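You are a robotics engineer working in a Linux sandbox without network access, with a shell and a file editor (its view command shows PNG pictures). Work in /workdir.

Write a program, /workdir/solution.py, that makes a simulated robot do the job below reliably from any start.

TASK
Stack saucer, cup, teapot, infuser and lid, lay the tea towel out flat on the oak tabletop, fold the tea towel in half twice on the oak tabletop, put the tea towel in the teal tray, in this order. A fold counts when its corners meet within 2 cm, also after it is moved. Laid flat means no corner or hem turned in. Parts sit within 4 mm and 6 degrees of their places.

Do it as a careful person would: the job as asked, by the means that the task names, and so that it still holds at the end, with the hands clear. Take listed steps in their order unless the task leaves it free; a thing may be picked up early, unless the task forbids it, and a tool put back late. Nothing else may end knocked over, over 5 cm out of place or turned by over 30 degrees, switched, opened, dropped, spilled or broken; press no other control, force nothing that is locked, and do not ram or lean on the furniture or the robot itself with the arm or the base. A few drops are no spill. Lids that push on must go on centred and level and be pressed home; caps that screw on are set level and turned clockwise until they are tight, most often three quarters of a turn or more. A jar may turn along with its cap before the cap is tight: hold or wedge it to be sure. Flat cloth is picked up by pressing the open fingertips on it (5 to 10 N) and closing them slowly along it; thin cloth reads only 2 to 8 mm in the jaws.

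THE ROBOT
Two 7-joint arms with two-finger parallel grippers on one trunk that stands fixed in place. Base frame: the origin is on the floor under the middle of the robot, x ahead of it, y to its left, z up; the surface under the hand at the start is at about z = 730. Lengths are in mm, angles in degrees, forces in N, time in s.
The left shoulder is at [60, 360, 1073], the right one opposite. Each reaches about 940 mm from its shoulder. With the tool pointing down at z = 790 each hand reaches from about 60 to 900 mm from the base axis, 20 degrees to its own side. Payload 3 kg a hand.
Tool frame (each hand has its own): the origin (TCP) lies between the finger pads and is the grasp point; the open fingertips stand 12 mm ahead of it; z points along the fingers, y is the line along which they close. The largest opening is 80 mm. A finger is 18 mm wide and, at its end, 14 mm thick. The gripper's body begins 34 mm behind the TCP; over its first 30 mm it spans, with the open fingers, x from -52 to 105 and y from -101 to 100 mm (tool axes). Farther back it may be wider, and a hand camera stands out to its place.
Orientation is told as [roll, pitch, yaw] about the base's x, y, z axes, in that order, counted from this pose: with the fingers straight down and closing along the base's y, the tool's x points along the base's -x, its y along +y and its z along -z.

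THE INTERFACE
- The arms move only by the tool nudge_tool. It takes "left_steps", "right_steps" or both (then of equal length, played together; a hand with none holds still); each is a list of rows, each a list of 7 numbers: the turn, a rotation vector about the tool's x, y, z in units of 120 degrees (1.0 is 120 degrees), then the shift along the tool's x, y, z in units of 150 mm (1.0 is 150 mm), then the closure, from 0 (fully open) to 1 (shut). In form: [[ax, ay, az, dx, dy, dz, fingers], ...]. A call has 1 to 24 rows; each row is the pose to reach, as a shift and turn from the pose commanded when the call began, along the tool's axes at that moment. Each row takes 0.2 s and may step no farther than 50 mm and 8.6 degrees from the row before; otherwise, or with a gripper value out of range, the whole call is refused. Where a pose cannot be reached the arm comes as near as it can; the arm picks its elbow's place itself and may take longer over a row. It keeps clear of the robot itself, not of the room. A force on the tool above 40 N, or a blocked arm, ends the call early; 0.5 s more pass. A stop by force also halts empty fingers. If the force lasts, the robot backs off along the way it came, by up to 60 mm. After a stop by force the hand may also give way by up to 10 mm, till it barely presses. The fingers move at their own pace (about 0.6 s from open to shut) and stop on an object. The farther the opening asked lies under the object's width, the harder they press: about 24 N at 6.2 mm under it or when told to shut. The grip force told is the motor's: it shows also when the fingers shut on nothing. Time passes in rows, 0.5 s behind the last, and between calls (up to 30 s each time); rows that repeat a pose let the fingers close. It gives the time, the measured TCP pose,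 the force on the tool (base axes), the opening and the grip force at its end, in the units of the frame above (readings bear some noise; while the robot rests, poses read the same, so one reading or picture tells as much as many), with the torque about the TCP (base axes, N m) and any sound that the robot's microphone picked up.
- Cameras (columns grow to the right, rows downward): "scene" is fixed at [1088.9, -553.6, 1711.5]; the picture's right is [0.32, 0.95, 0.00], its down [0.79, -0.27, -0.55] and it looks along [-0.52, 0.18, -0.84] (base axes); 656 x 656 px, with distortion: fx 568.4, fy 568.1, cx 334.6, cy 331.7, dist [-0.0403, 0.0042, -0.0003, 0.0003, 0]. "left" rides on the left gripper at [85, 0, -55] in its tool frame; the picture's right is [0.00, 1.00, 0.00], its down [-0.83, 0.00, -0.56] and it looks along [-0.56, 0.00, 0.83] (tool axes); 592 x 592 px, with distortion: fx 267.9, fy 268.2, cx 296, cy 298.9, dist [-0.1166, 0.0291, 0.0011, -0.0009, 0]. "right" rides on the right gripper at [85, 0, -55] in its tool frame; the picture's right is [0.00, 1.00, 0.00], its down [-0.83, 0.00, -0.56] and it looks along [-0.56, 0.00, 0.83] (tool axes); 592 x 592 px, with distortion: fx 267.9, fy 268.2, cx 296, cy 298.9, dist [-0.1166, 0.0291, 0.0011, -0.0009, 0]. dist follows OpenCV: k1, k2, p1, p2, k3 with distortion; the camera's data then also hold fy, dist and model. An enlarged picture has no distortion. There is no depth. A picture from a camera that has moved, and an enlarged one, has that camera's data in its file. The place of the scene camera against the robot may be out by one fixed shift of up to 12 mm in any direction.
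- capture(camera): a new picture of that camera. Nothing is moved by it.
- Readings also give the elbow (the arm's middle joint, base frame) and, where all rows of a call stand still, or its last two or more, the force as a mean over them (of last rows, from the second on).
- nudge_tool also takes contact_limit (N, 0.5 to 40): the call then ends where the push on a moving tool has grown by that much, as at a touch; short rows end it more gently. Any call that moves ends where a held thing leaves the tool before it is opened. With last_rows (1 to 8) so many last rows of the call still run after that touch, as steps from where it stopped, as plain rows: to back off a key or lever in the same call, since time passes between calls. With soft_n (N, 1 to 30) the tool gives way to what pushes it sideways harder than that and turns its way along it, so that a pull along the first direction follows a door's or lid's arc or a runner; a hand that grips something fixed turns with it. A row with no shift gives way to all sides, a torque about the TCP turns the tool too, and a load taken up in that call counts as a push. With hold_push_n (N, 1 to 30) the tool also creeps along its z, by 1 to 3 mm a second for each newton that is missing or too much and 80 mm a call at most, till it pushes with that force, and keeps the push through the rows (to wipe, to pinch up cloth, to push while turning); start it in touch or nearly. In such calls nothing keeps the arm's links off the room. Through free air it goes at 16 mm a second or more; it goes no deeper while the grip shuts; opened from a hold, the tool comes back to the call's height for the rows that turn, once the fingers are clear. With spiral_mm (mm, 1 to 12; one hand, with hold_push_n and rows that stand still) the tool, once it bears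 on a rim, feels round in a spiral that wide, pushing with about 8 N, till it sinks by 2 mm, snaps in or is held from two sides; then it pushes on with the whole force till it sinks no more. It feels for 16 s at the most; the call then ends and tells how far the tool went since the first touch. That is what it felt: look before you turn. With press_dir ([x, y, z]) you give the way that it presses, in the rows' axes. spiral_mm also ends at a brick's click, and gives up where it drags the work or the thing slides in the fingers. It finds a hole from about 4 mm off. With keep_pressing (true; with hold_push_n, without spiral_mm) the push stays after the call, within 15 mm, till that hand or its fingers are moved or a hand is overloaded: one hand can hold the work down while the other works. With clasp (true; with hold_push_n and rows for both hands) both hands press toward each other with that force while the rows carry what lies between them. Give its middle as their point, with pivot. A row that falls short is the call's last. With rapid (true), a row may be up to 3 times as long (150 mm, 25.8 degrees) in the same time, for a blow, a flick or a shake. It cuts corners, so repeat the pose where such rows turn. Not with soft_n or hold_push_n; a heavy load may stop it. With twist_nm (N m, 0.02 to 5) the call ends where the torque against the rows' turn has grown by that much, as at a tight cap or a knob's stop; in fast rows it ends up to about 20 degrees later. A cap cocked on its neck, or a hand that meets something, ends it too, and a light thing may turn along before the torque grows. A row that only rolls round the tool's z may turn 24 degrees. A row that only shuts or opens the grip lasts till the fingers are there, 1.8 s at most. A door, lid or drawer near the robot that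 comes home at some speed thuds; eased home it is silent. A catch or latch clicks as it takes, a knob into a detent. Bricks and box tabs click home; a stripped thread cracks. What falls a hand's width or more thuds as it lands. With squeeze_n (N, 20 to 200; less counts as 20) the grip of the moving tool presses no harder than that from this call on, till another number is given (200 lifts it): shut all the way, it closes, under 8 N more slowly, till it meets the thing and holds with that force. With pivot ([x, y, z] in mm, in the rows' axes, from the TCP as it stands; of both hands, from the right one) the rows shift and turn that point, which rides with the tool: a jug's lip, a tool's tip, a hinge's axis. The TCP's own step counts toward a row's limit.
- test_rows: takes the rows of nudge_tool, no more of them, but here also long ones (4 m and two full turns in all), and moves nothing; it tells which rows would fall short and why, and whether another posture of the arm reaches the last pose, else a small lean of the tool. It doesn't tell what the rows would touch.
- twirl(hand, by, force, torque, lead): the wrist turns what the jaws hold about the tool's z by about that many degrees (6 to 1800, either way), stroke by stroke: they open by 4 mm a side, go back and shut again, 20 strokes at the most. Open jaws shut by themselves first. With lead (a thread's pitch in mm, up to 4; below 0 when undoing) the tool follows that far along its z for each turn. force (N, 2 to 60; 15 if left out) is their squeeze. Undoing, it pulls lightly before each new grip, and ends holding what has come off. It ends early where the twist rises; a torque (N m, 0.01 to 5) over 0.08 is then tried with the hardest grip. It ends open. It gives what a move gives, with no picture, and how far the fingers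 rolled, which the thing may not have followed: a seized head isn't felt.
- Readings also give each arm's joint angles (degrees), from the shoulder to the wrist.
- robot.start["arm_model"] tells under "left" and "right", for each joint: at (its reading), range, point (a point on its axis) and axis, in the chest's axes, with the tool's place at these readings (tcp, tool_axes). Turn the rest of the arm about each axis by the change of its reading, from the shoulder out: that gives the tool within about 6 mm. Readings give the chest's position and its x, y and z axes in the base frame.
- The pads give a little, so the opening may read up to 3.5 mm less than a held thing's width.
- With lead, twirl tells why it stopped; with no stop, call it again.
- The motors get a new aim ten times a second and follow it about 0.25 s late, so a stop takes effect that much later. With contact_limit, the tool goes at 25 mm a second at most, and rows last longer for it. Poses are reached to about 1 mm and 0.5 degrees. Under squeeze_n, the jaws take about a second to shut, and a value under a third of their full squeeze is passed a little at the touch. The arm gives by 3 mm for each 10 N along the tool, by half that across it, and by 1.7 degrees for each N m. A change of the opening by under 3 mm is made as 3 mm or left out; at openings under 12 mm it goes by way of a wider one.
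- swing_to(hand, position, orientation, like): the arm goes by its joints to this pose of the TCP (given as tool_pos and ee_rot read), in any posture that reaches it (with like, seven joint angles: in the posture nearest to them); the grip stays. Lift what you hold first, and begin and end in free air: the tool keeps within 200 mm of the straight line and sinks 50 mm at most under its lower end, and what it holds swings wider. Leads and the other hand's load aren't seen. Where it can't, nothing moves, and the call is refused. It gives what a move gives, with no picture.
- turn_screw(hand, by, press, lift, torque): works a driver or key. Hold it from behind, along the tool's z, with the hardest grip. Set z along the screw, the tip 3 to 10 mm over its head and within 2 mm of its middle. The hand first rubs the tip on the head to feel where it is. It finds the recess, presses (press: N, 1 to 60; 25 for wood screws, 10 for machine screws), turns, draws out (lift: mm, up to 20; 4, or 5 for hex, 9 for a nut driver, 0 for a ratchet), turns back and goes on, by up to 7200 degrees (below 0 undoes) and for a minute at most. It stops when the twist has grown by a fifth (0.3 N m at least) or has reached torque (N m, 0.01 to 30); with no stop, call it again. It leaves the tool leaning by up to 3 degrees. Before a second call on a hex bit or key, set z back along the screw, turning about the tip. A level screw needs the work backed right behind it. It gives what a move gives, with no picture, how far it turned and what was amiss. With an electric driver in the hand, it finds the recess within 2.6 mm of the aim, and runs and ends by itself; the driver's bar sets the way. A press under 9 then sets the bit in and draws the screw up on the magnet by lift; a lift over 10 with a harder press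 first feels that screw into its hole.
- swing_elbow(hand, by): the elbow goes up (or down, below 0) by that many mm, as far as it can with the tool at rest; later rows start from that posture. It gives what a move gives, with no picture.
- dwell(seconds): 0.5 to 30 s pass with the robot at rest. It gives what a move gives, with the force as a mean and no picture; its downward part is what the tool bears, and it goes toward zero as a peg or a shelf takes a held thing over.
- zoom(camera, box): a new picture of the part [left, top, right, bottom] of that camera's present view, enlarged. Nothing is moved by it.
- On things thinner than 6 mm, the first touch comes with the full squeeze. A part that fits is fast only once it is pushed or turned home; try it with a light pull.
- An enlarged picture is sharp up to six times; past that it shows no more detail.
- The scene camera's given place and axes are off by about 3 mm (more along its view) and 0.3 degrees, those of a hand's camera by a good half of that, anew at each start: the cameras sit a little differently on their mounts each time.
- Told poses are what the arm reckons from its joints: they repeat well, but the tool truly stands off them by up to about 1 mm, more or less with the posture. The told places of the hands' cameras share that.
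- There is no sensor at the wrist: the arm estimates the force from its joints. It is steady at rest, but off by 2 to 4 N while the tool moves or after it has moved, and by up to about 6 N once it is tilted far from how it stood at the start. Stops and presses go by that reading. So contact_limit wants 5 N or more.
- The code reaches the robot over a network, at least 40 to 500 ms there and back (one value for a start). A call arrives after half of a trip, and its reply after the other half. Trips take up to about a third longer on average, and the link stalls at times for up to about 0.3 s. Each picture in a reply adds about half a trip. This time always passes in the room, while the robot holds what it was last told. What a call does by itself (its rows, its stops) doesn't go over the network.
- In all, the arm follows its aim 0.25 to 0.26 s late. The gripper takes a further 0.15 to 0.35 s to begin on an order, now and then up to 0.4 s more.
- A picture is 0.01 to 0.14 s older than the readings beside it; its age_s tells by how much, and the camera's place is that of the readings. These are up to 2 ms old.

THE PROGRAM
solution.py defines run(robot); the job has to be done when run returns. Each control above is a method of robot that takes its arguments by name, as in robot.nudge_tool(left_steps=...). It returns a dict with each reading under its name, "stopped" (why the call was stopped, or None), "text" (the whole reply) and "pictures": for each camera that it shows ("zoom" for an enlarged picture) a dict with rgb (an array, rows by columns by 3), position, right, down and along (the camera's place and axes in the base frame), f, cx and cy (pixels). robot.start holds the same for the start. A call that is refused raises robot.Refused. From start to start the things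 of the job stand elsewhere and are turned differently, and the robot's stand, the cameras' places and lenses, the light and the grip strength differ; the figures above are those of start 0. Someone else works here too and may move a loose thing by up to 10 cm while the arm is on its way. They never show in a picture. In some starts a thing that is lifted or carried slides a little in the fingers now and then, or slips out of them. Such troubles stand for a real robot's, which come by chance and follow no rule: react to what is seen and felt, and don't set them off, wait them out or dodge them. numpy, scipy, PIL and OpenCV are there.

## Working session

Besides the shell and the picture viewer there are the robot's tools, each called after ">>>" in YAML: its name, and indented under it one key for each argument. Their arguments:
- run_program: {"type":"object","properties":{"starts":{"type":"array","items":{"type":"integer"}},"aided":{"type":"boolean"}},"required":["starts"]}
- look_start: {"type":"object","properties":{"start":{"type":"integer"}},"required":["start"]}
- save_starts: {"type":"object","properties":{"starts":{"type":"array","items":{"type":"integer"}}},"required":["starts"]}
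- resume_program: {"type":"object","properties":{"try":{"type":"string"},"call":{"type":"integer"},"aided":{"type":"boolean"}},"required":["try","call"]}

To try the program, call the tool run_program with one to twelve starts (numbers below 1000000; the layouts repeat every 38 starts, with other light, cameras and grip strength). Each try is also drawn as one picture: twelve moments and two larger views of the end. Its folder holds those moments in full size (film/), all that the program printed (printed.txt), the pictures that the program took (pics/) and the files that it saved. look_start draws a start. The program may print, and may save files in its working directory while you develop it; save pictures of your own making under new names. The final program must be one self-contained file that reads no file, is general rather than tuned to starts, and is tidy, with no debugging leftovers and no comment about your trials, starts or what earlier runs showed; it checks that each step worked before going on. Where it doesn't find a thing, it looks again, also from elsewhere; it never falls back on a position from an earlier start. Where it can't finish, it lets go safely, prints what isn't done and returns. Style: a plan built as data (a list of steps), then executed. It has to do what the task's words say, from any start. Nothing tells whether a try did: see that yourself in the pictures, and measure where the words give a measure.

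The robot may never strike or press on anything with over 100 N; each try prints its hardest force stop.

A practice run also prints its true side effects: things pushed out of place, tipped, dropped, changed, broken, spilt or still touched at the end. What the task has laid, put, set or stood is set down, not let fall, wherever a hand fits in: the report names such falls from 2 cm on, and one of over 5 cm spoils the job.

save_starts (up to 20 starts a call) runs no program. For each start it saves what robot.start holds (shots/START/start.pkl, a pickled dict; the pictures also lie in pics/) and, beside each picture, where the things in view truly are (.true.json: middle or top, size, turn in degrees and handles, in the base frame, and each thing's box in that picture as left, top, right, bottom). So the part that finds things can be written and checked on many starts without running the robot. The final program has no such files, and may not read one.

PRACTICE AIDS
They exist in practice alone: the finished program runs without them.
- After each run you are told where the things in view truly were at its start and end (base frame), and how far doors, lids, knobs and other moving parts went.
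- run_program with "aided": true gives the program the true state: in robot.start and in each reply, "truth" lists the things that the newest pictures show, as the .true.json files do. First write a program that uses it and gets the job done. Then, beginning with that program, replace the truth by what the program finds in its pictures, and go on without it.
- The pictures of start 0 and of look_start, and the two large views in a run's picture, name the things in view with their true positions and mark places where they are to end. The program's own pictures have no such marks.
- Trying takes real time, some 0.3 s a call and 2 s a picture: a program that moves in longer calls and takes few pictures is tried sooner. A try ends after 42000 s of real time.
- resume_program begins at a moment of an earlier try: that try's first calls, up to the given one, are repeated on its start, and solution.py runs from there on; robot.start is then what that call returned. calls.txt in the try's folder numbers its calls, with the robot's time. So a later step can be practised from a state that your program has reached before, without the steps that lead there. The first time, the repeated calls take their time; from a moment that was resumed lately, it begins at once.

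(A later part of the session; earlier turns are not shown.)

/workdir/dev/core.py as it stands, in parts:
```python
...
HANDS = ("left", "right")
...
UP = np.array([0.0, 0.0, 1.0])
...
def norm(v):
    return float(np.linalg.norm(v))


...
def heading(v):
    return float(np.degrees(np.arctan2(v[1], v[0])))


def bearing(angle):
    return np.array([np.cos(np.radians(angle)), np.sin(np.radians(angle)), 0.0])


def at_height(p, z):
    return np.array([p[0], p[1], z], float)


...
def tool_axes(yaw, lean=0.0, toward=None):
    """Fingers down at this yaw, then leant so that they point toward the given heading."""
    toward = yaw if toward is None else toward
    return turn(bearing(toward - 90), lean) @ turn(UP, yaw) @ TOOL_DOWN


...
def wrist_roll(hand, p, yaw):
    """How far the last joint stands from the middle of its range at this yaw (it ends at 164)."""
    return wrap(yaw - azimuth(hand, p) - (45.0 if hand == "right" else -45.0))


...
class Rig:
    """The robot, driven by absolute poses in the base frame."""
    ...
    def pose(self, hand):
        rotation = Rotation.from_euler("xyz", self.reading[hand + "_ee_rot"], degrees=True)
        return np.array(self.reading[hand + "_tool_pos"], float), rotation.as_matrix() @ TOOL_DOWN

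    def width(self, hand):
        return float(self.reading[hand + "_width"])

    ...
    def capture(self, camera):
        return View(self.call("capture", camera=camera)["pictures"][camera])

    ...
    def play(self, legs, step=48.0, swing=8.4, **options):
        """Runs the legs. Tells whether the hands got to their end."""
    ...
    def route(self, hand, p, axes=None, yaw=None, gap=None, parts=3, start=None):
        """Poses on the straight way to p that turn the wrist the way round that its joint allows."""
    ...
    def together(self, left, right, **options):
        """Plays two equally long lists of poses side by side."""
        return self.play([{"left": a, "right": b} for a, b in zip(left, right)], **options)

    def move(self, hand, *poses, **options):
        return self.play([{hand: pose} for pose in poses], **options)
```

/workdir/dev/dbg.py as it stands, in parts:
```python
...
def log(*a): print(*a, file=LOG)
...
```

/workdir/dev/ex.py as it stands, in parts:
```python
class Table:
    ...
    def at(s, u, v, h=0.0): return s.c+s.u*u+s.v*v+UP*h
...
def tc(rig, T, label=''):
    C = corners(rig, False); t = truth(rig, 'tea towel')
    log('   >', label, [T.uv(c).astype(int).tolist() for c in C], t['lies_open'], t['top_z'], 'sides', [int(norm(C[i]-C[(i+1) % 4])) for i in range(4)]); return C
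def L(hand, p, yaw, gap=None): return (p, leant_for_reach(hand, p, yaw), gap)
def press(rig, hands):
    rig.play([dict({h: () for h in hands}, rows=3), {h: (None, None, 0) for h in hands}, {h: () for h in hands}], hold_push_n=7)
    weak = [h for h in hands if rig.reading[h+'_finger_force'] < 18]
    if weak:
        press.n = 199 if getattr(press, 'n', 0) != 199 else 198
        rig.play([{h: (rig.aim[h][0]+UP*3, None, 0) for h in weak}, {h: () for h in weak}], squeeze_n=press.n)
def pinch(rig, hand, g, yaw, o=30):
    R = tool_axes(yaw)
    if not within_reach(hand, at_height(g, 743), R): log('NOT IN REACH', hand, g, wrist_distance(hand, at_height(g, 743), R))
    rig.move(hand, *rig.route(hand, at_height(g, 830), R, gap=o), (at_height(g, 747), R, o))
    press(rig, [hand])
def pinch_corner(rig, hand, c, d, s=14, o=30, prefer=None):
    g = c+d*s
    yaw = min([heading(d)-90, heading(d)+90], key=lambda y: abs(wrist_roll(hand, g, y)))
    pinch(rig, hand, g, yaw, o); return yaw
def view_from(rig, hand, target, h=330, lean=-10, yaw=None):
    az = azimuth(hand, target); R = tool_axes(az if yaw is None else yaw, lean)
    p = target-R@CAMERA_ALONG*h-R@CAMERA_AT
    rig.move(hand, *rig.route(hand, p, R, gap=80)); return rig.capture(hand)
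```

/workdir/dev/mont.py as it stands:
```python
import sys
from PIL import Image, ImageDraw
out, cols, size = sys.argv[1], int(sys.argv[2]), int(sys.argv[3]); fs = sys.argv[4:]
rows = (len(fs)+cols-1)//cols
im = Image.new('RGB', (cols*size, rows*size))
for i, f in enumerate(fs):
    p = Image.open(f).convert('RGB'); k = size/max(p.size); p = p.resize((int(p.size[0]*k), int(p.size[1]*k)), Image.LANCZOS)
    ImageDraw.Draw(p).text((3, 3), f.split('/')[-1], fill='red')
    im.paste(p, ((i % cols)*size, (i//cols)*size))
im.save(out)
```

View /workdir/view/a.png

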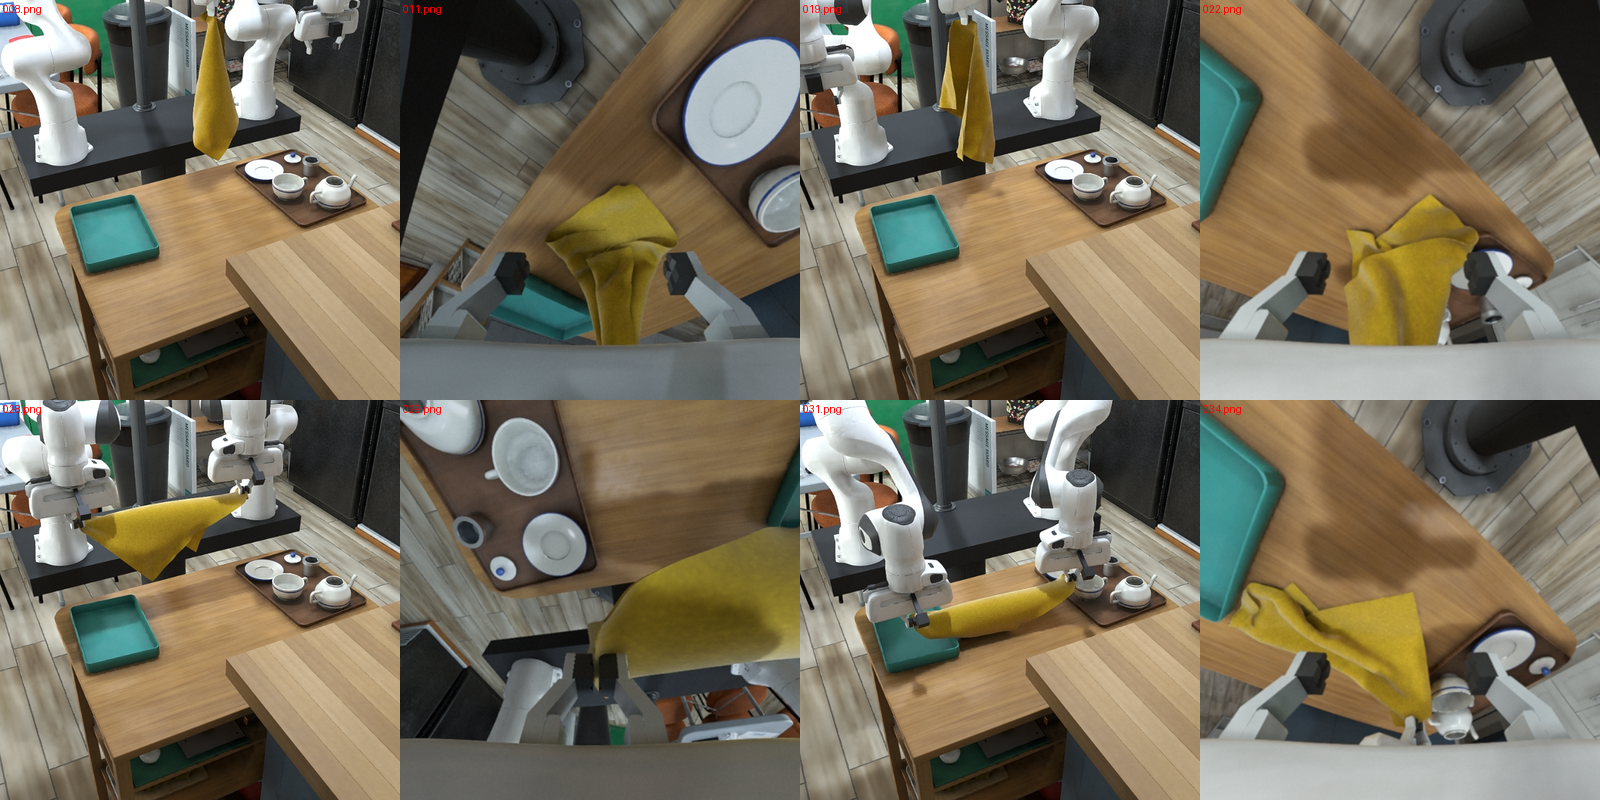

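View /workdir/start0/pics/000_scene.png

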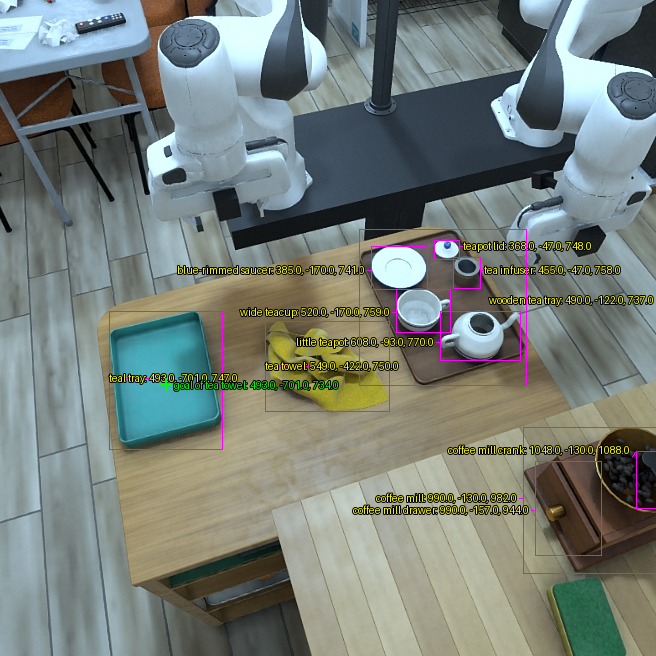

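```bash
cd /workdir; sed -n 1,3p runs/008_start19/calls.txt | cut -c1-200; tail -3 runs/008_start19/calls.txt | cut -c1-200
python - <<'E'
import pickle
d=pickle.load(open('runs/008_start19/shots/034.pkl','rb'))
print(d['truth']['tea towel']); print(d['truth']['oak tabletop']); print(d['truth']['teal tray'])
E
cat > dev/e4.py <<'E'
def top(rig, T, hand, u, v, h=330, label=''):
    view_from(rig, hand, T.at(u, v), h, 0); return tc(rig, T, label)
def run(robot):
    rig = Rig(robot); T = Table(np.array([611., -50, 730]), 0.0)
    rig.capture('scene'); C = tc(rig, T)
    B = C[2]; d = bearing(-7)
    yawR = pinch_corner(rig, 'right', B, d, s=18)
    yR = yawR+52; yL = -145
    rig.together([L('left', T.at(-40, 100, 150), -170), L('left', T.at(-150, 70, 300), yL), L('left', T.at(-150, 60, 420), yL)],
                 [L('right', T.at(-150, -60, 100), yawR), L('right', T.at(-150, -140, 300), yR), L('right', T.at(-150, -150, 420), yR)])
    rig.play([{'right': L('right', T.at(-150, -230, 420), yR), 'step': 8}], contact_limit=6)
    span = norm(rig.pose('left')[0]-rig.pose('right')[0]); log('span', span)
    vr = 60-span+10
    rig.move('right', L('right', T.at(-150, vr, 420), yR))
    rig.capture('scene'); tc(rig, T, 'hang2')
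    P = [(40, 400), (0, 370), (-40, 335), (-75, 300), (-105, 262), (-133, 222), (-160, 182), (-185, 140), (-207, 100), (-228, 60), (-245, 30), (-252, 18)]
    rig.together([L('left', T.at(u, 60, h), yL) for u, h in P], [L('right', T.at(u, vr, h), yR) for u, h in P], step=49.9)
    rig.capture('scene'); tc(rig, T, 'laid')
    rig.play([{h: (at_height(rig.aim[h][0], 745), None, 0) for h in HANDS}, {h: (None, None, 30) for h in HANDS}, {h: () for h in HANDS}, {h: (rig.aim[h][0]+UP*120,) for h in HANDS}])
    rig.capture('scene'); tc(rig, T, 'released')
    rig.move('left', *rig.route('left', np.array([380., 380, 1080]), tool_axes(0)))
    top(rig, T, 'right', -80, -50, 380, 'top')
E
cat dev/core.py dev/dbg.py dev/ex.py dev/e4.py > solution.py
```

```text
1 1.6 s nudge_tool
2 5.6 s nudge_tool
3 11.9 s nudge_tool
32 75.1 s nudge_tool
33 79.3 s nudge_tool
34 79.3 s capture
{'name': 'tea towel', 'centre': [598.0, -94.0, 749.0], 'corners': [[442.0, -45.0, 731.0], [572.0, -252.0, 732.0], [673.0, -258.0, 734.0], [628.0, 77.0, 823.0]], 'top_z': 834.0, 'own_corners': [[533.0, -197.0, 731.0], [628.0, -234.0, 759.0], [442.0, -45.0, 731.0], [604.0, 79.0, 807.0]], 'lies_open': 0.47}
{'name': 'oak tabletop', 'top': [611.0, -50.0, 730.0], 'size': [820.0, 552.0], 'yaw': -90.0}
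{'name': 'teal tray', 'centre': [524.0, -347.0, 747.0], 'size': [182.0, 250.0, 35.0], 'yaw': -95.0, 'tilt': 0, 'foot_top_z': [730.0, 765.0]}
```

>>> resume_program:
  try: "008_start19"
  call: 34
  aided: true

```text
start 19: the program ran to its end; ended at 126 s after 17 calls; force stops 0; side effects: none; picture: runs/009_start19/film.png
truly, at the start (base frame, mm): blue-rimmed saucer middle [437.0, 164.0, 741.0], turned -87.0 degrees; wide teacup middle [572.0, 172.0, 759.0], turned 93.0 degrees; little teapot middle [655.0, 253.0, 770.0], turned -87.0 degrees; tea infuser middle [500.0, 291.0, 758.0], turned -87.0 degrees; teapot lid middle [413.0, 285.0, 748.0], turned -87.0 degrees; tea towel middle [628.0, -46.0, 749.0], its own corners [[557.0, -26.0, 731.0], [538.0, -110.0, 731.0], [588.0, -102.0, 775.0], [679.0, 67.0, 731.0]], 23% lying open; oak tabletop top [611.0, -50.0, 730.0], turned -90.0 degrees; basket top [524.0, -347.0, 734.0], turned -95.0 degrees; teal tray middle [524.0, -347.0, 747.0], turned -95.0 degrees; wooden tea tray middle [539.0, 218.0, 737.0], turned -87.0 degrees; lock cover middle [830.0, -228.0, 623.0], turned -90.0 degrees; lock case middle [790.0, -50.0, 615.0], turned -90.0 degrees; cover board middle [790.0, -288.0, 607.0], turned -90.0 degrees
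truly, at the end (base frame, mm): blue-rimmed saucer middle [437.0, 164.0, 741.0], turned -87.0 degrees; wide teacup middle [572.0, 172.0, 759.0], turned 93.0 degrees; little teapot middle [655.0, 253.0, 770.0], turned -87.0 degrees; tea infuser middle [500.0, 291.0, 758.0], turned -87.0 degrees; teapot lid middle [413.0, 285.0, 748.0], turned -87.0 degrees; tea towel middle [527.0, 9.0, 741.0], its own corners [[627.0, 87.0, 731.0], [601.0, -23.0, 731.0], [407.0, -35.0, 731.0], [357.0, 22.0, 733.0]], 34% lying open; oak tabletop top [611.0, -50.0, 730.0], turned -90.0 degrees; basket top [525.0, -347.0, 734.0], turned -95.0 degrees; teal tray middle [525.0, -347.0, 747.0], turned -95.0 degrees; wooden tea tray middle [539.0, 218.0, 737.0], turned -87.0 degrees
```

```bash
cd /workdir; cat runs/009_start19/log.txt | cut -c1-230; python dev/mont.py view/a.png 3 450 runs/009_start19/shots/*.png
```

```text
#1 capture scene real=3 
   >  [[-78, -147, 1], [17, -184, 29], [-169, 4, 1], [-7, 129, 77]] 0.47 834.0 sides [105, 266, 217, 294]
#2 nudge_tool R[8] [460.1, -48.1, 746.6] [-0.1, 0.2, 83.4] F[-0.8, 0.8, 1.1] w29.6/0 t=81.7 real=25 
#3 nudge_tool R[5] [460.1, -47.3, 743.9] [0.0, 0.1, 83.3] F[-0.93, 0.02, 6.47] w0.8/2 t=88.1 real=69 
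#4 nudge_tool R[2] [459.7, -48.0, 744.4] [0.1, 0.2, 83.2] F[-1.1, -0.4, 2.0] w0.0/0 t=89.1 real=12 
#5 nudge_tool L[13] [580.4, 59.8, 866.8] [0.0, -0.1, -176.5] F[-0.7, -1.3, -0.1] w2.4/6 R[13] [459.3, -90.7, 800.6] [0.1, 0.2, 83.2] F[1.0, 0.5, 0.1] w0.0/0 t=90.2 real=15 STOP stopped in row 3 (right hand): the held thing left th
#6 nudge_tool R[21] [460.1, -170.4, 946.9] [-0.1, 0.0, 104.8] F[0.1, -0.5, -1.1] w0.0/0 t=97.5 real=80 
#7 nudge_tool R[21] [461.2, -250.1, 1093.8] [-0.2, -0.1, 126.6] F[-0.5, -0.6, 0.2] w0.0/0 t=104.8 real=74 
#8 nudge_tool R[8] [461.0, -280.4, 1149.8] [-0.1, 0.1, 135.1] F[0.3, 1.1, -1.0] w0.0/0 t=107.9 real=33 
span 458.5826206911901
#9 nudge_tool R[4] [461.5, -438.0, 1149.7] [-0.1, 0.1, 135.0] F[-0.3, -0.5, 0.6] w0.0/0 t=110.0 real=22 
#10 capture scene real=3 
   > hang2 [[-78, -147, 1], [17, -184, 29], [-174, 7, 1], [-26, 109, 107]] 0.46 864.0 sides [105, 272, 208, 281]
#11 nudge_tool L[19] [359.4, 10.8, 748.0] [0.0, 0.0, -145.0] F[0.4, -0.3, 0.1] w2.4/6 R[19] [358.9, -438.6, 747.9] [-0.1, 0.1, 135.0] F[-0.4, -0.6, 0.0] w0.0/0 t=115.3 real=53 
#12 capture scene real=3 
   > laid [[15, 137, 1], [-5, 26, 1], [-198, 8, 3], [-247, 61, 3]] 0.33 777.0 sides [112, 193, 72, 272]
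#13 nudge_tool L[6] [359.3, 10.5, 867.3] [-0.1, -0.1, -145.0] F[0.0, -1.0, 0.1] w29.6/0 R[6] [359.1, -438.3, 867.2] [-0.1, 0.1, 135.0] F[0.0, -1.8, -0.8] w30.0/0 t=117.6 real=19 
#14 capture scene real=2 
   > released [[16, 137, 1], [-10, 27, 1], [-204, 14, 1], [-254, 71, 3]] 0.34 776.0 sides [113, 194, 75, 277]
#15 nudge_tool L[19] [380.2, 380.5, 1080.6] [-0.1, 0.2, 0.1] F[-0.7, -0.8, 1.6] w29.6/0 t=122.2 real=13 
#16 nudge_tool R[14] [419.1, -161.4, 989.1] [0.0, -0.2, 28.7] F[0.4, -1.4, 0.6] w79.6/0 t=125.5 real=9 
#17 capture right real=2 
   > top [[16, 137, 1], [-10, 27, 1], [-204, 14, 1], [-254, 71, 3]] 0.34 776.0 sides [113, 194, 75, 277]
```

View /workdir/view/a.png

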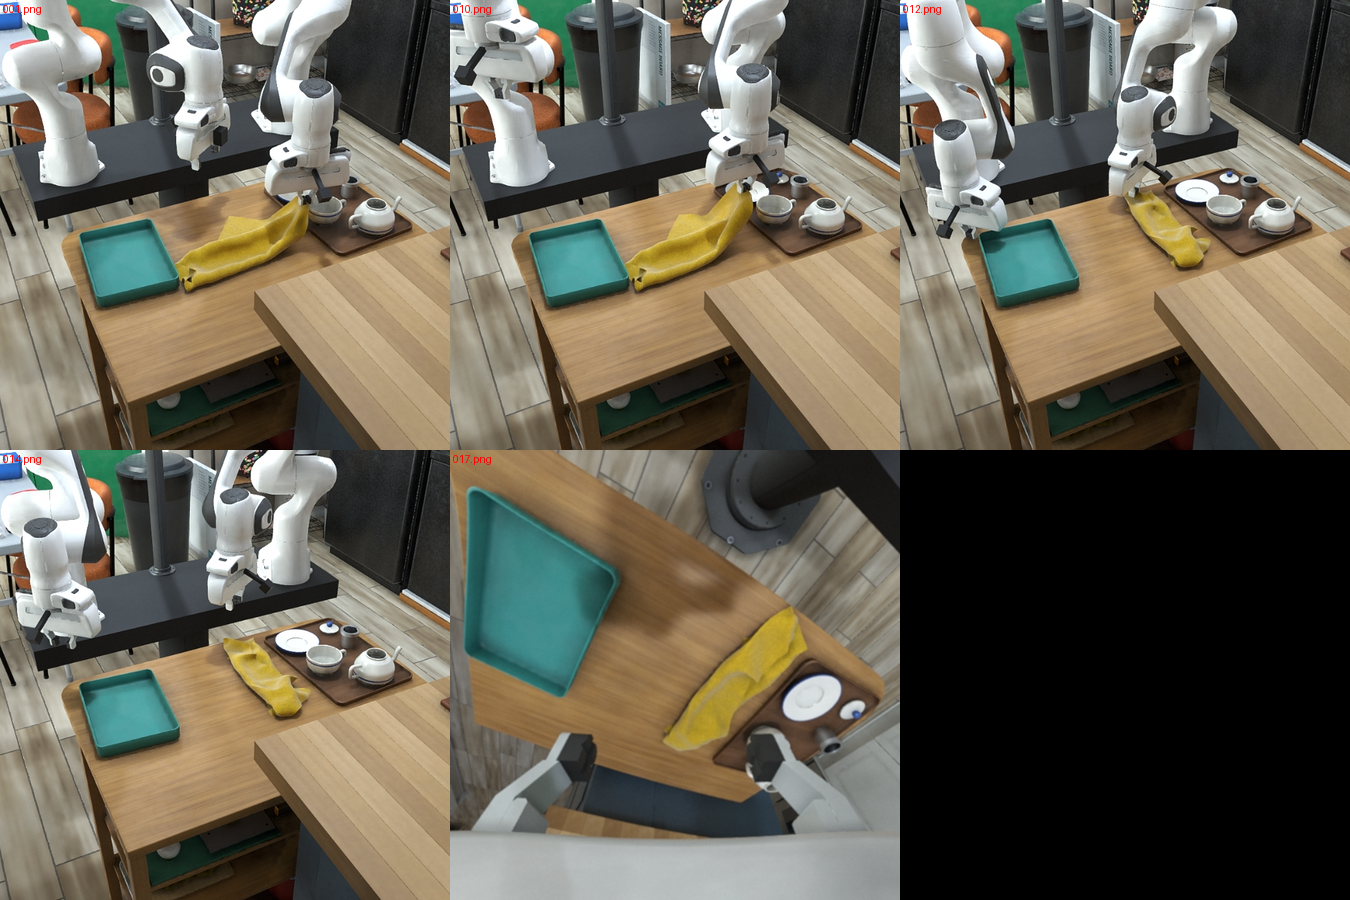

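```bash
cd /workdir; cat dev/e2.py; sed -n 1,60p runs/006_start0/solution.py >/dev/null; for d in runs/006_start*; do echo $d; grep -h -i -E "variant|pinch|w[0-9.]+/" $d/log.txt | cut -c1-150 | sed -n '1,200p' | awk 'NR<=0'; done; tail -45 runs/006_start0/solution.py
```

```text
class Table:
    def __init__(s, centre, ang): s.c = at_height(centre, TABLE_Z); s.ang = ang; s.u = bearing(ang); s.v = bearing(ang+90)
    def at(s, u, v, h=0.0): return s.c+s.u*u+s.v*v+UP*h
    def uv(s, p): return np.array([(p-s.c)@s.u, (p-s.c)@s.v])
def yaw_of(R):
    y = R[:, 1]; return heading(y)-90
def rel_yaw(hand, p, yaw):
    mid = 45 if hand == 'right' else -45
    return wrap(yaw-azimuth(hand, p)-mid)
def via_yaw(rig, hand, p, yaw):
    """legs that turn the right way round"""
    p0, R0 = rig.aim[hand]
    a0 = rel_yaw(hand, p0, yaw_of(R0)); a1 = rel_yaw(hand, p, yaw); mid = 45 if hand == 'right' else -45
    out = []
    for s in (0.34, 0.67, 1.0):
        q = p0+(p-p0)*s; out.append((q, leant_for_reach(hand, q, azimuth(hand, q)+mid+a0+(a1-a0)*s)))
    return out
def pinch(rig, hand, g, yaw, o=30):
    R = tool_axes(yaw)
    if not within_reach(hand, at_height(g, 743), R): log('NOT IN REACH', hand, g, wrist_distance(hand, at_height(g, 743), R))
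    rig.move(hand, *[(q, Q, o) for q, Q in via_yaw(rig, hand, at_height(g, 830), yaw)], (at_height(g, 747), R, o))
    rig.play([{hand: (), 'rows': 3}, {hand: (None, None, 0)}, {hand: ()}], hold_push_n=7, squeeze_n=60)
def top_view(rig, hand, target, h=330):
    az = azimuth(hand, target); R = tool_axes(az, -20)
    p = target-R@CAMERA_ALONG*h-R@CAMERA_AT
    rig.move(hand, *[(q, Q, 80) for q, Q in via_yaw(rig, hand, p, az)[:2]], (p, R, 80)); return rig.capture(hand)
def run(robot):
    rig = Rig(robot); t = truth(rig, 'oak tabletop'); T = Table(t['top'], t['yaw']+90)
    C = corners(rig); m = np.array(truth(rig, 'tea towel')['centre'])
    A = 'left' if T.ang > 20 else 'right'; B = other(A); sg = 1 if A == 'left' else -1
    park = {'left': np.array([380., 330, 1080]), 'right': np.array([380., -450, 1080])}
    rig.move(B, (park[B], tool_axes(0)))
    d = unit(at_height(m-C[3], 0)); g = C[3]+d*14
    yaw = min([heading(d)-90, heading(d)+90], key=lambda y: abs(rel_yaw(A, g, y)))
    side = np.sign(tool_axes(yaw)[:, 1]@d)
    pinch(rig, A, g, yaw)
    head, tail = (T.at(-235, 20), T.at(200, 20)) if A == 'left' else (T.at(-235, -60), T.at(190, -90))
    e = unit(tail-head); flap = (-1)**(START//38)
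    yaw2 = heading(e)+(0 if side*flap*sg < 0 else 180)
    top = head+e*440+UP*500
    rig.move(A, (at_height(g+d*30, 830),))
    rig.move(A, *via_yaw(rig, A, head+e*330+UP*500, yaw2), (top, leant_for_reach(A, top, yaw2)))
    rig.capture(A); C = corners(rig); log('hang (along e, left of e, z)', [r1([(c-top)@e, (c-top)@np.cross(UP, e), c[2]-top[2]]) for c in C], 'side', side, 'flap', flap)
    P = [head+e*s+UP*(16+s) for s in (400, 300, 200, 100, 30)]+[head+UP*20]
    rig.move(A, *[(q, leant_for_reach(A, q, yaw2)) for q in P], step=45)
    rig.capture(A); rig.capture('scene'); C = corners(rig); log('laid', [r1([(c-head)@e, (c-head)@np.cross(UP, e), c[2]-730]) for c in C])
    rig.move(A, (None, None, 30), (head+UP*100,))
    top_view(rig, A, head+e*200, 380); corners(rig)
runs/006_start0
runs/006_start114
runs/006_start152
runs/006_start190
runs/006_start228
runs/006_start266
runs/006_start304
runs/006_start342
runs/006_start38
runs/006_start380
runs/006_start418
runs/006_start76
STD = ('time_s', 'left_', 'right_', 'chest', 'left joints', 'right joints')
_call = Rig.call
def _logged(self, control, **kw):
    t = time.time()
    if not TRUTH:
        for th in self.robot.start.get('truth') or []: TRUTH[th['name']] = th
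    rep = _call(self, control, **kw); NCALL[0] += 1
    for th in rep.get('truth') or []: TRUTH[th['name']] = th
    s = '#%d %s' % (NCALL[0], control)
    if control in ('nudge_tool', 'swing_to', 'dwell'):
        for h in HANDS:
            if h+'_steps' in kw or kw.get('hand') == h:
                s += ' %s[%d] %s %s F%s w%.1f/%.0f' % (h[0].upper(), len(kw.get(h+'_steps', [])), rep[h+'_tool_pos'], rep[h+'_ee_rot'], rep.get(h+'_mean force', rep[h+'_wrist_force']), rep[h+'_width'], rep[h+'_finger_force'])
        s += ' t=%s' % rep['time_s']
    else: s += ' %s' % kw.get('camera', '')
    if control in ('capture', 'zoom'):
        pic = list(rep['pictures'].values())[0]
        os.makedirs('shots', exist_ok=True)
        cv2.imwrite('shots/%03d.png' % NCALL[0], np.asarray(pic['rgb'])[..., ::-1])
        pickle.dump(dict(pic={k: v for k, v in pic.items() if k != 'rgb'}, truth=dict(TRUTH), camera=kw['camera'], control=control,
                         reading={k: v for k, v in self.reading.items() if k not in ('pictures', 'text', 'truth', 'arm_model')}), open('shots/%03d.pkl' % NCALL[0], 'wb'))
    extra = [l for l in rep.get('text', '').split('\n') if l and not l.startswith(STD)] if control not in ('capture', 'zoom') else []
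    log(s, 'real=%.0f' % (time.time()-t), ('STOP ' + str(rep['stopped'])) if rep.get('stopped') else '', *[e for e in extra if e != rep.get('stopped')])
    return rep
Rig.call = _logged
def truth(rig, name):
    if not TRUTH:
        for th in rig.robot.start.get('truth') or []: TRUTH[th['name']] = th
    return TRUTH[name]
def corners(rig, say=True):
    t = truth(rig, 'tea towel'); C = np.array(t['own_corners'])
    if say: log('   towel', C.astype(int).tolist(), t['lies_open'], t['top_z'], 'sides', [int(norm(C[i]-C[(i+1) % 4])) for i in range(4)])
    return C
V = [(28,0,20,[],{}), (28,0,20,[14],{}), (28,0,20,[],{'squeeze_n':60}), (40,0,20,[],{}), (40,0,30,[20],{}), (28,90,25,[],{}),
     (40,90,30,[],{}), (40,90,30,[27,14],{}), (30,45,22,[],{}), (40,45,25,[20],{}), (40,0,8,[],{}), (20,0,20,[],{})]
def run(robot):
    rig = Rig(robot); o, a, s, mid, kw = V[(START//38) % 12]
    C = corners(rig); c = C[3]; d = unit([-0.72, -0.69, 0]); g = c+d*s
    yaw = wrap(heading(d)-90+a, 180); R = tool_axes(yaw)
    rig.move('right', (at_height(g, 800), R, o), (at_height(g, 747), R, o))
    rig.play([{'right': (), 'rows': 3}]+[{'right': (None, None, m)} for m in mid]+[{'right': (None, None, 0)}, {'right': ()}], hold_push_n=7, **kw)
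    w, f = rig.width('right'), rig.reading['right_finger_force']
    rig.move('right', (at_height(g+d*20, 830), R))
    rig.capture('right'); C = corners(rig)
    print(V[(START//38) % 12], 'w', w, f, '->', rig.width('right'), rig.reading['right_finger_force'], 'corner from tcp', r1(C[3]-rig.pose('right')[0]), 't', rig.reading['time_s'])
```

```bash
cd /workdir; grep -h -A0 -E "R\[5\]|L\[5\]" runs/00[678]_*/log.txt | grep -E "74[0-9]\.[0-9]\]" | sed -E 's/\[[-0-9., ]+\] \[[-0-9., ]+\] //' | cut -c1-200 | head -70
```

```text
#2 nudge_tool R[0.2, -0.2, -46.4] F[-1.98, -1.78, 6.75] w2.5/12 t=9.4 real=54 
#2 nudge_tool R[0.0, -0.3, -46.3] F[-0.95, 0.07, 6.45] w3.2/5 t=9.3 real=44 
#2 nudge_tool R[-0.2, -0.3, 43.6] F[1.12, -0.16, 6.65] w0.0/2 t=9.6 real=45 
#2 nudge_tool R[-0.1, -0.2, 43.5] F[-2.45, -0.34, 6.6] w1.6/2 t=9.1 real=48 
#2 nudge_tool R[0.2, -0.1, -1.4] F[-0.71, -1.36, 6.15] w2.6/8 t=5.9 real=19 
#2 nudge_tool R[0.0, -0.2, -46.3] F[-2.35, -2.54, 5.08] w1.8/37 t=5.1 real=12 
#2 nudge_tool R[0.0, -0.1, -46.2] F[0.21, -0.64, 5.32] w1.5/40 t=5.1 real=15 
#2 nudge_tool R[0.2, -0.2, -46.4] F[1.94, 1.26, 5.95] w2.2/28 t=4.8 real=15 
#3 nudge_tool R[0.0, 0.1, 133.9] F[-0.12, -0.78, 6.27] w2.3/24 t=11.1 real=28 
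#4 nudge_tool R[0.1, 0.3, 155.6] F[0.35, 0.31, 6.54] w4.0/6 t=13.7 real=56 
#3 nudge_tool R[-0.1, 0.1, 134.0] F[-1.64, -1.11, 6.63] w2.6/8 t=13.2 real=59 
#3 nudge_tool L[-0.3, -0.5, 3.5] F[0.67, -1.1, 6.67] w4.3/9 t=11.0 real=58 
#4 nudge_tool R[0.0, 0.3, 155.5] F[-1.56, 0.09, 6.48] w3.1/11 t=15.0 real=50 
#3 nudge_tool L[-0.3, -0.3, 3.7] F[-0.53, 0.46, 6.63] w4.1/9 t=11.8 real=57 
#12 nudge_tool L[0.1, -0.2, -110.9] F[-1.02, 0.44, 6.0] w1.4/34 t=25.1 real=14 
#23 nudge_tool R[-0.4, 0.7, 8.8] F[-0.37, 0.56, 6.85] w2.2/5 t=54.0 real=40  stops so far: 1, the hardest at 72 N
#3 nudge_tool R[-0.4, 0.2, 125.7] F[-0.64, 1.07, 6.97] w2.4/9 t=11.9 real=58 
#13 nudge_tool L[0.0, 0.1, -140.3] F[-1.86, 1.0, 6.54] w2.8/7 t=34.1 real=38 
#24 nudge_tool R[0.2, -0.2, 114.5] F[-0.76, 0.28, 6.52] w2.8/8 t=59.6 real=39 
#3 nudge_tool R[-0.1, 0.3, 146.3] F[0.75, 0.47, 6.7] w2.6/6 t=13.1 real=41 
#13 nudge_tool L[0.0, 0.2, -115.2] F[0.18, -0.05, 6.52] w1.7/42 t=32.3 real=16 
#23 nudge_tool R[-0.2, -0.2, 129.8] F[1.19, 2.24, 6.38] w0.0/30 t=56.4 real=13 
#3 nudge_tool R[-0.1, -0.3, -36.9] F[-0.23, -0.07, 6.74] w3.5/7 t=11.8 real=53 
#13 nudge_tool L[0.4, 0.1, -123.7] F[0.25, -0.75, 5.42] w0.0/29 t=32.4 real=16 
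```

```bash
cd /workdir; for k in 0 38 76 114 152 190 228 266 304 342 380 418; do cat runs/006_start$k/printed.txt | head -2 | cut -c1-200; sed -n 2,4p runs/006_start$k/log.txt | sed -E 's/nudge_tool //' | cut -c1-150; done
```

```text
(28, 0, 20, [], {}) w 2.5 11.6 -> 2.5 11.3 corner from tcp [4.9, 1.6, -23.0] t 10.6
#1 R[11] [655.3, -319.0, 746.8] [-0.2, 0.0, -46.4] F[-0.7, -1.4, -1.1] w27.9/0 t=2.9 real=8 
#2 R[5] [656.3, -319.3, 743.8] [0.2, -0.2, -46.4] F[-1.98, -1.78, 6.75] w2.5/12 t=9.4 real=54 
#3 R[2] [640.1, -331.6, 826.0] [0.1, 0.1, -46.1] F[-0.2, 1.0, -1.6] w2.5/11 t=10.6 real=11 
(28, 0, 20, [14], {}) w 2.2 36.6 -> 2.2 36.8 corner from tcp [5.3, 1.1, -23.4] t 7.7
#1 R[12] [655.4, -317.9, 747.4] [0.2, 0.1, -46.2] F[0.8, -1.3, 0.0] w27.9/0 t=3.2 real=7 
#2 R[6] [655.7, -318.4, 743.8] [0.4, -0.1, -46.1] F[0.14, -1.39, 6.07] w2.2/37 t=6.0 real=19 
#3 R[2] [641.7, -332.1, 827.4] [-0.5, 0.1, -46.2] F[-1.6, -0.3, -0.5] w2.2/37 t=7.7 real=14 
(28, 0, 20, [], {'squeeze_n': 60}) w 2.2 28.3 -> 2.2 28.4 corner from tcp [4.3, 1.4, -22.7] t 6.5
#1 R[11] [655.6, -318.7, 747.2] [0.1, 0.0, -46.4] F[2.9, 0.7, -0.6] w28.1/0 t=2.8 real=8 
#2 R[5] [656.2, -319.5, 743.5] [0.2, -0.2, -46.4] F[1.94, 1.26, 5.95] w2.2/28 t=4.8 real=15 
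#3 R[2] [641.7, -332.4, 825.7] [0.0, 0.2, -46.3] F[1.5, -0.2, -1.7] w2.2/28 t=6.5 real=14 
(40, 0, 20, [], {}) w 3.2 5.1 -> 2.9 4.1 corner from tcp [6.2, 3.3, -18.9] t 10.6
#1 R[10] [655.7, -319.2, 746.7] [0.0, 0.2, -46.2] F[2.1, 1.0, -0.7] w40.0/0 t=2.8 real=9 
#2 R[5] [656.4, -318.9, 742.9] [0.0, -0.3, -46.3] F[-0.95, 0.07, 6.45] w3.2/5 t=9.3 real=44 
#3 R[2] [639.8, -333.3, 824.9] [-0.1, 0.3, -46.2] F[1.1, 1.0, 0.0] w2.9/4 t=10.6 real=12 
(40, 0, 30, [20], {}) w 2.9 6.6 -> 2.6 6.0 corner from tcp [15.4, 5.8, -24.4] t 12.0
#1 R[10] [648.5, -325.0, 747.7] [0.1, 0.2, -46.2] F[-0.8, -0.2, 1.3] w39.8/0 t=2.6 real=7 
#2 R[6] [649.5, -326.0, 743.5] [0.3, -0.2, -46.1] F[-0.5, -0.41, 6.45] w2.9/7 t=10.2 real=61 
#3 R[2] [634.6, -338.8, 826.4] [-0.3, 0.0, -46.2] F[0.6, 0.5, 0.3] w2.6/6 t=12.0 real=14 
(28, 90, 25, [], {}) w 0.0 2.1 -> 0.0 0.5 corner from tcp [36.9, 36.6, -95.3] t 11.7
#1 R[10] [651.7, -321.8, 746.9] [0.1, 0.1, 43.7] F[0.7, 0.7, 0.6] w28.0/0 t=2.8 real=7 
#2 R[5] [652.3, -322.3, 744.7] [-0.2, -0.3, 43.6] F[1.12, -0.16, 6.65] w0.0/2 t=9.6 real=45 
#3 R[2] [638.1, -335.6, 826.3] [0.3, 0.2, 44.1] F[-0.3, -0.6, -2.4] w0.0/0 t=11.7 real=12 
(40, 90, 30, [], {}) w 1.6 1.9 -> 1.0 0.1 corner from tcp [50.4, 32.1, -95.6] t 10.4
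#1 R[10] [647.7, -326.1, 746.8] [0.2, -0.1, 43.6] F[-0.9, -0.1, 0.8] w40.0/0 t=2.7 real=6 
#2 R[5] [648.7, -325.8, 743.0] [-0.1, -0.2, 43.5] F[-2.45, -0.34, 6.6] w1.6/2 t=9.1 real=48 
#3 R[2] [632.6, -340.1, 826.6] [0.0, 0.0, 44.0] F[-0.8, 0.4, 0.6] w1.0/0 t=10.4 real=10 
(40, 90, 30, [27, 14], {}) w 0.0 33.0 -> 0.0 33.4 corner from tcp [46.9, 37.2, -95.0] t 7.9
#1 R[11] [648.3, -325.5, 746.2] [0.1, -0.2, 43.7] F[0.3, -0.8, -0.5] w40.1/0 t=2.8 real=8 
#2 R[7] [649.3, -325.5, 744.4] [-0.3, 0.0, 43.8] F[-0.16, -0.55, 6.52] w0.0/33 t=6.1 real=22 
#3 R[2] [634.1, -340.2, 826.0] [0.2, -0.1, 43.8] F[0.6, 0.3, -0.2] w0.0/33 t=7.9 real=11 
(30, 45, 22, [], {}) w 2.6 7.9 -> 2.6 8.1 corner from tcp [15.8, 8.7, -27.2] t 7.0
#1 R[11] [653.9, -319.8, 747.5] [0.2, 0.1, -1.0] F[-0.7, -1.1, 0.1] w29.9/0 t=2.9 real=8 
#2 R[5] [654.9, -320.7, 744.0] [0.2, -0.1, -1.4] F[-0.71, -1.36, 6.15] w2.6/8 t=5.9 real=19 
#3 R[2] [638.2, -333.7, 826.2] [-0.3, 0.2, -0.9] F[1.4, -1.0, -0.8] w2.6/8 t=7.0 real=9 
(40, 45, 25, [20], {}) w 2.4 15.3 -> 2.4 15.4 corner from tcp [16.2, 15.1, -14.9] t 11.1
#1 R[12] [652.4, -322.4, 747.1] [0.0, 0.0, -1.1] F[-1.8, 2.5, -1.7] w40.0/0 t=3.0 real=7 
#2 R[6] [653.0, -322.5, 743.9] [-0.1, -0.2, -1.1] F[-1.57, 0.91, 6.66] w2.4/15 t=10.2 real=63 
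#3 R[2] [636.8, -337.1, 824.9] [0.0, 0.1, -1.1] F[-0.6, 1.3, -3.3] w2.4/15 t=11.1 real=9 
(40, 0, 8, [], {}) w 1.8 37.2 -> 1.8 36.6 corner from tcp [1.1, -1.4, -11.7] t 6.3
#1 R[12] [664.3, -310.7, 746.8] [0.0, 0.0, -46.3] F[-0.9, -2.3, 1.1] w39.9/0 t=3.0 real=8 
#2 R[5] [664.8, -311.3, 743.9] [0.0, -0.2, -46.3] F[-2.35, -2.54, 5.08] w1.8/37 t=5.1 real=12 
#3 R[2] [649.9, -324.6, 826.7] [0.0, 0.3, -46.3] F[-1.1, 0.0, -0.3] w1.8/37 t=6.3 real=10 
(20, 0, 20, [], {}) w 1.5 39.5 -> 1.5 40.1 corner from tcp [17.2, 2.7, -18.8] t 6.9
#1 R[12] [655.6, -318.2, 747.2] [-0.2, 0.0, -46.2] F[-1.2, -0.1, 1.3] w20.0/0 t=3.1 real=9 
#2 R[5] [656.6, -318.8, 744.1] [0.0, -0.1, -46.2] F[0.21, -0.64, 5.32] w1.5/40 t=5.1 real=15 
#3 R[2] [640.8, -332.7, 826.8] [-0.2, 0.0, -46.2] F[-1.6, -0.2, 0.2] w1.5/40 t=6.9 real=14 
```

```bash
cd /workdir; python - <<'E'
s=open('dev/ex.py').read()
a=s.index('def press'); b=s.index('def pinch(')
s=s[:a]+'''def press(rig, hands, n=7):
    rig.play([dict({h: () for h in hands}, rows=3), {h: (None, None, 0) for h in hands}, {h: () for h in hands}], hold_push_n=n)
'''+s[b:]+'''
def top(rig, T, hand, u, v, h=330, label=''):
    view_from(rig, hand, T.at(u, v), h, 0); return tc(rig, T, label)
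def edge_grip(hand, c, e1, e2, o=40, a=10, b=12):
    g = c+e1*(o/2+a)+e2*b
    return g, min([heading(e1)-90, heading(e1)+90], key=lambda y: abs(wrist_roll(hand, g, y)))
'''
open('dev/ex.py','w').write(s)
s=open('dev/e4.py').read()
s=s[s.index('def run'):]
s=s.replace("rig.capture('scene'); C = tc(rig, T)\n    B = C[2]; d = bearing(-7)\n    yawR = pinch_corner(rig, 'right', B, d, s=18)\n    yR = yawR+52","B = T.at(-169, 4); g, yawR = edge_grip('right', B, bearing(-52), bearing(38))\n    pinch(rig, 'right', g, yawR, 40)\n    yR = yawR+52")
s=s.replace("    rig.together([L('left', T.at(-40","    ok = rig.together([L('left', T.at(-40").replace("    rig.play([{'right': L('right', T.at(-150, -230","    if not ok or rig.width('right') < 0.5: return\n    rig.play([{'right': L('right', T.at(-150, -230")
s=s.replace("-140, 300), yR), L('right', T.at(-150, -150, 420)","-120, 300), yR), L('right', T.at(-150, -130, 420)")
open('dev/e4.py','w').write(s)
E
cat dev/core.py dev/dbg.py dev/ex.py dev/e4.py > solution.py
```

```text
(no output)
```

>>> resume_program:
  try: "008_start19"
  call: 34
  aided: true

```text
start 19: the program ran to its end; ended at 108 s after 13 calls; force stops 0; side effects: none; picture: runs/010_start19/film.png
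truly, at the start (base frame, mm): blue-rimmed saucer middle [437.0, 164.0, 741.0], turned -87.0 degrees; wide teacup middle [572.0, 172.0, 759.0], turned 93.0 degrees; little teapot middle [655.0, 253.0, 770.0], turned -87.0 degrees; tea infuser middle [500.0, 291.0, 758.0], turned -87.0 degrees; teapot lid middle [413.0, 285.0, 748.0], turned -87.0 degrees; tea towel middle [628.0, -46.0, 749.0], its own corners [[557.0, -26.0, 731.0], [538.0, -110.0, 731.0], [588.0, -102.0, 775.0], [679.0, 67.0, 731.0]], 23% lying open; oak tabletop top [611.0, -50.0, 730.0], turned -90.0 degrees; basket top [524.0, -347.0, 734.0], turned -95.0 degrees; teal tray middle [524.0, -347.0, 747.0], turned -95.0 degrees; wooden tea tray middle [539.0, 218.0, 737.0], turned -87.0 degrees; lock cover middle [830.0, -228.0, 623.0], turned -90.0 degrees; lock case middle [790.0, -50.0, 615.0], turned -90.0 degrees; cover board middle [790.0, -288.0, 607.0], turned -90.0 degrees
truly, at the end (base frame, mm): blue-rimmed saucer middle [437.0, 164.0, 741.0], turned -87.0 degrees; wide teacup middle [572.0, 172.0, 759.0], turned 93.0 degrees; little teapot middle [655.0, 253.0, 770.0], turned -87.0 degrees; tea infuser middle [500.0, 291.0, 758.0], turned -87.0 degrees; teapot lid middle [413.0, 285.0, 748.0], turned -87.0 degrees; tea towel middle [468.0, -96.0, 735.0], its own corners [[639.0, 23.0, 736.0], [588.0, -227.0, 731.0], [369.0, -219.0, 731.0], [355.0, 21.0, 731.0]], 71% lying open; oak tabletop top [611.0, -50.0, 730.0], turned -90.0 degrees; basket top [524.0, -347.0, 734.0], turned -95.0 degrees; teal tray middle [524.0, -347.0, 747.0], turned -95.0 degrees; wooden tea tray middle [539.0, 218.0, 737.0], turned -87.0 degrees
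```

```bash
cd /workdir; cat runs/010_start19/log.txt | cut -c1-230; python dev/mont.py view/a.png 4 400 runs/010_start19/shots/*.png
```

```text
#1 nudge_tool R[5] [469.8, -63.0, 746.2] [0.0, 0.3, 38.0] F[0.0, -1.9, 0.3] w39.6/0 t=81.0 real=14 
#2 nudge_tool R[5] [470.8, -61.9, 744.0] [-0.2, -0.2, 38.3] F[-1.16, -1.42, 6.58] w2.8/5 t=87.3 real=52 
#3 nudge_tool L[13] [461.7, 10.3, 1151.1] [0.0, -0.1, -145.1] F[-1.0, 0.0, 0.6] w2.4/6 R[13] [460.5, -179.7, 1147.7] [0.1, 0.2, 89.7] F[-0.4, -0.3, -0.2] w2.8/5 t=90.7 real=33 
#4 nudge_tool R[13] [460.8, -229.4, 1147.4] [0.2, 0.2, 89.6] F[-2.4, 2.3, -0.1] w2.8/5 t=93.7 real=22 STOP stopped in row 8 (right hand): the force on the tool changed by as much as was asked; the commanded pose now lies on the ro
span 237.62788136075278
#5 nudge_tool R[1] [461.8, -218.2, 1150.0] [0.2, 0.2, 90.2] F[-1.6, -0.5, -0.8] w2.8/4 t=94.5 real=10 
#6 capture scene real=3 
   > hang2 [[-101, 71, 53], [-138, -181, 69], [-151, -173, 391], [-146, 60, 391]] 0.12 1151.0 sides [255, 322, 234, 341]
#7 nudge_tool L[17] [359.3, 7.6, 749.2] [0.0, 0.0, -145.1] F[-0.1, -0.4, 0.7] w2.4/6 R[17] [357.9, -219.1, 749.9] [-0.1, 0.0, 90.1] F[-0.5, -0.6, 10.0] w4.8/9 t=98.8 real=43 
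#8 capture scene real=3 
   > laid [[28, 73, 6], [-23, -177, 1], [-246, -173, 0], [-248, 58, 1]] 0.7 755.0 sides [255, 223, 232, 276]
#9 nudge_tool L[6] [359.8, 9.2, 868.6] [0.0, -0.1, -145.1] F[-0.5, 0.0, 0.1] w29.6/0 R[6] [359.1, -219.0, 867.3] [0.1, -0.1, 90.1] F[0.2, 1.1, -1.1] w29.6/0 t=101.1 real=22 
#10 capture scene real=2 
   > released [[28, 73, 6], [-23, -177, 1], [-242, -169, 1], [-256, 70, 1]] 0.71 754.0 sides [255, 219, 240, 284]
#11 nudge_tool L[19] [381.1, 379.1, 1079.9] [-0.3, -0.2, -0.3] F[-1.5, -0.2, -0.2] w29.6/0 t=105.8 real=13 
#12 nudge_tool R[9] [419.0, -162.7, 989.2] [-0.1, 0.0, 29.0] F[-1.5, -0.8, -0.3] w79.6/0 t=108.2 real=7 
#13 capture right real=3 
   > top [[28, 73, 6], [-23, -177, 1], [-242, -169, 1], [-256, 70, 1]] 0.71 754.0 sides [255, 219, 240, 284]
```

View /workdir/view/a.png

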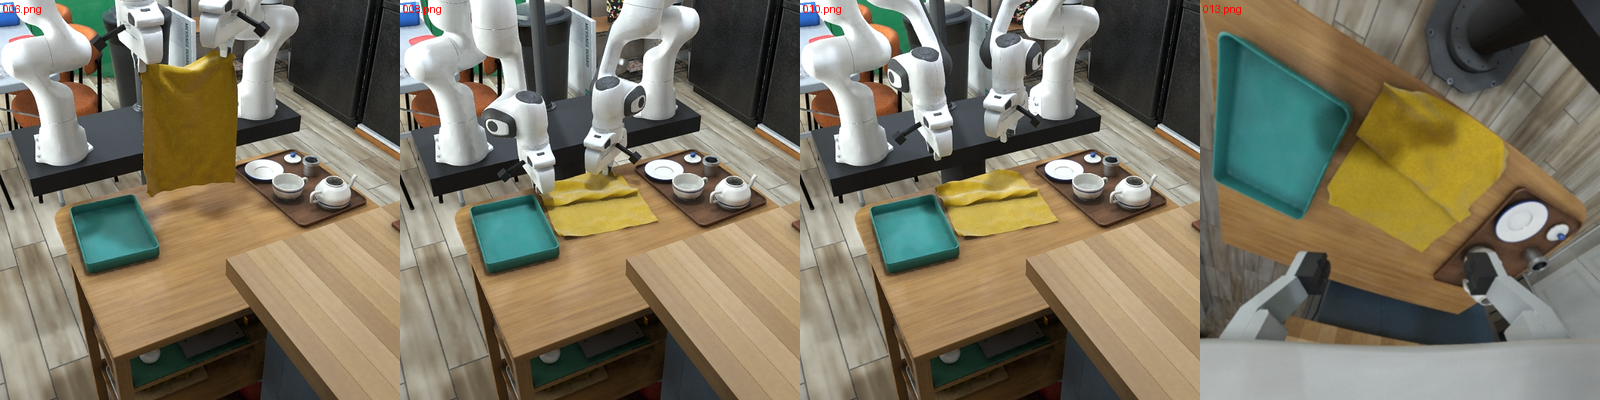

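```bash
cd /workdir; cat runs/010_start19/calls.txt | head -20
cat > dev/e5.py <<'E'
def run(robot):
    rig = Rig(robot); T = Table(np.array([611., -50, 730]), 0.0)
    yR = 90; yL = -145; vr = -170
    P = [(150, 400), (150, 400), (140, 350), (40, 255), (-100, 125), (-190, 50), (-235, 30)]
    rig.together([L('left', T.at(u, 60, h), yL) for u, h in P], [L('right', T.at(u, vr, h), yR) for u, h in P], step=35)
    rig.capture('scene'); tc(rig, T, 'laid')
    rig.play([{h: (at_height(rig.aim[h][0], 748), None, 0) for h in HANDS}, {h: (None, None, 40) for h in HANDS}, {h: () for h in HANDS}, {h: (rig.aim[h][0]+UP*120,) for h in HANDS}])
    rig.capture('scene'); tc(rig, T, 'released')
    rig.move('left', *rig.route('left', np.array([380., 380, 1080]), tool_axes(0)))
    top(rig, T, 'right', -80, -50, 380, 'top')
E
cat dev/core.py dev/dbg.py dev/ex.py dev/e5.py > solution.py
```

```text
1 1.6 s nudge_tool
2 5.6 s nudge_tool
3 11.9 s nudge_tool
4 12.9 s nudge_tool
5 14.1 s nudge_tool
6 15.6 s nudge_tool
7 18.6 s nudge_tool
8 18.7 s capture
9 21.7 s nudge_tool
10 24.2 s nudge_tool
11 24.3 s capture
12 27.8 s nudge_tool
13 34.1 s nudge_tool
14 35.1 s nudge_tool
15 40.0 s nudge_tool
16 41.0 s nudge_tool
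17 42.5 s nudge_tool
18 44.3 s nudge_tool
19 44.4 s capture
20 47.2 s nudge_tool
```

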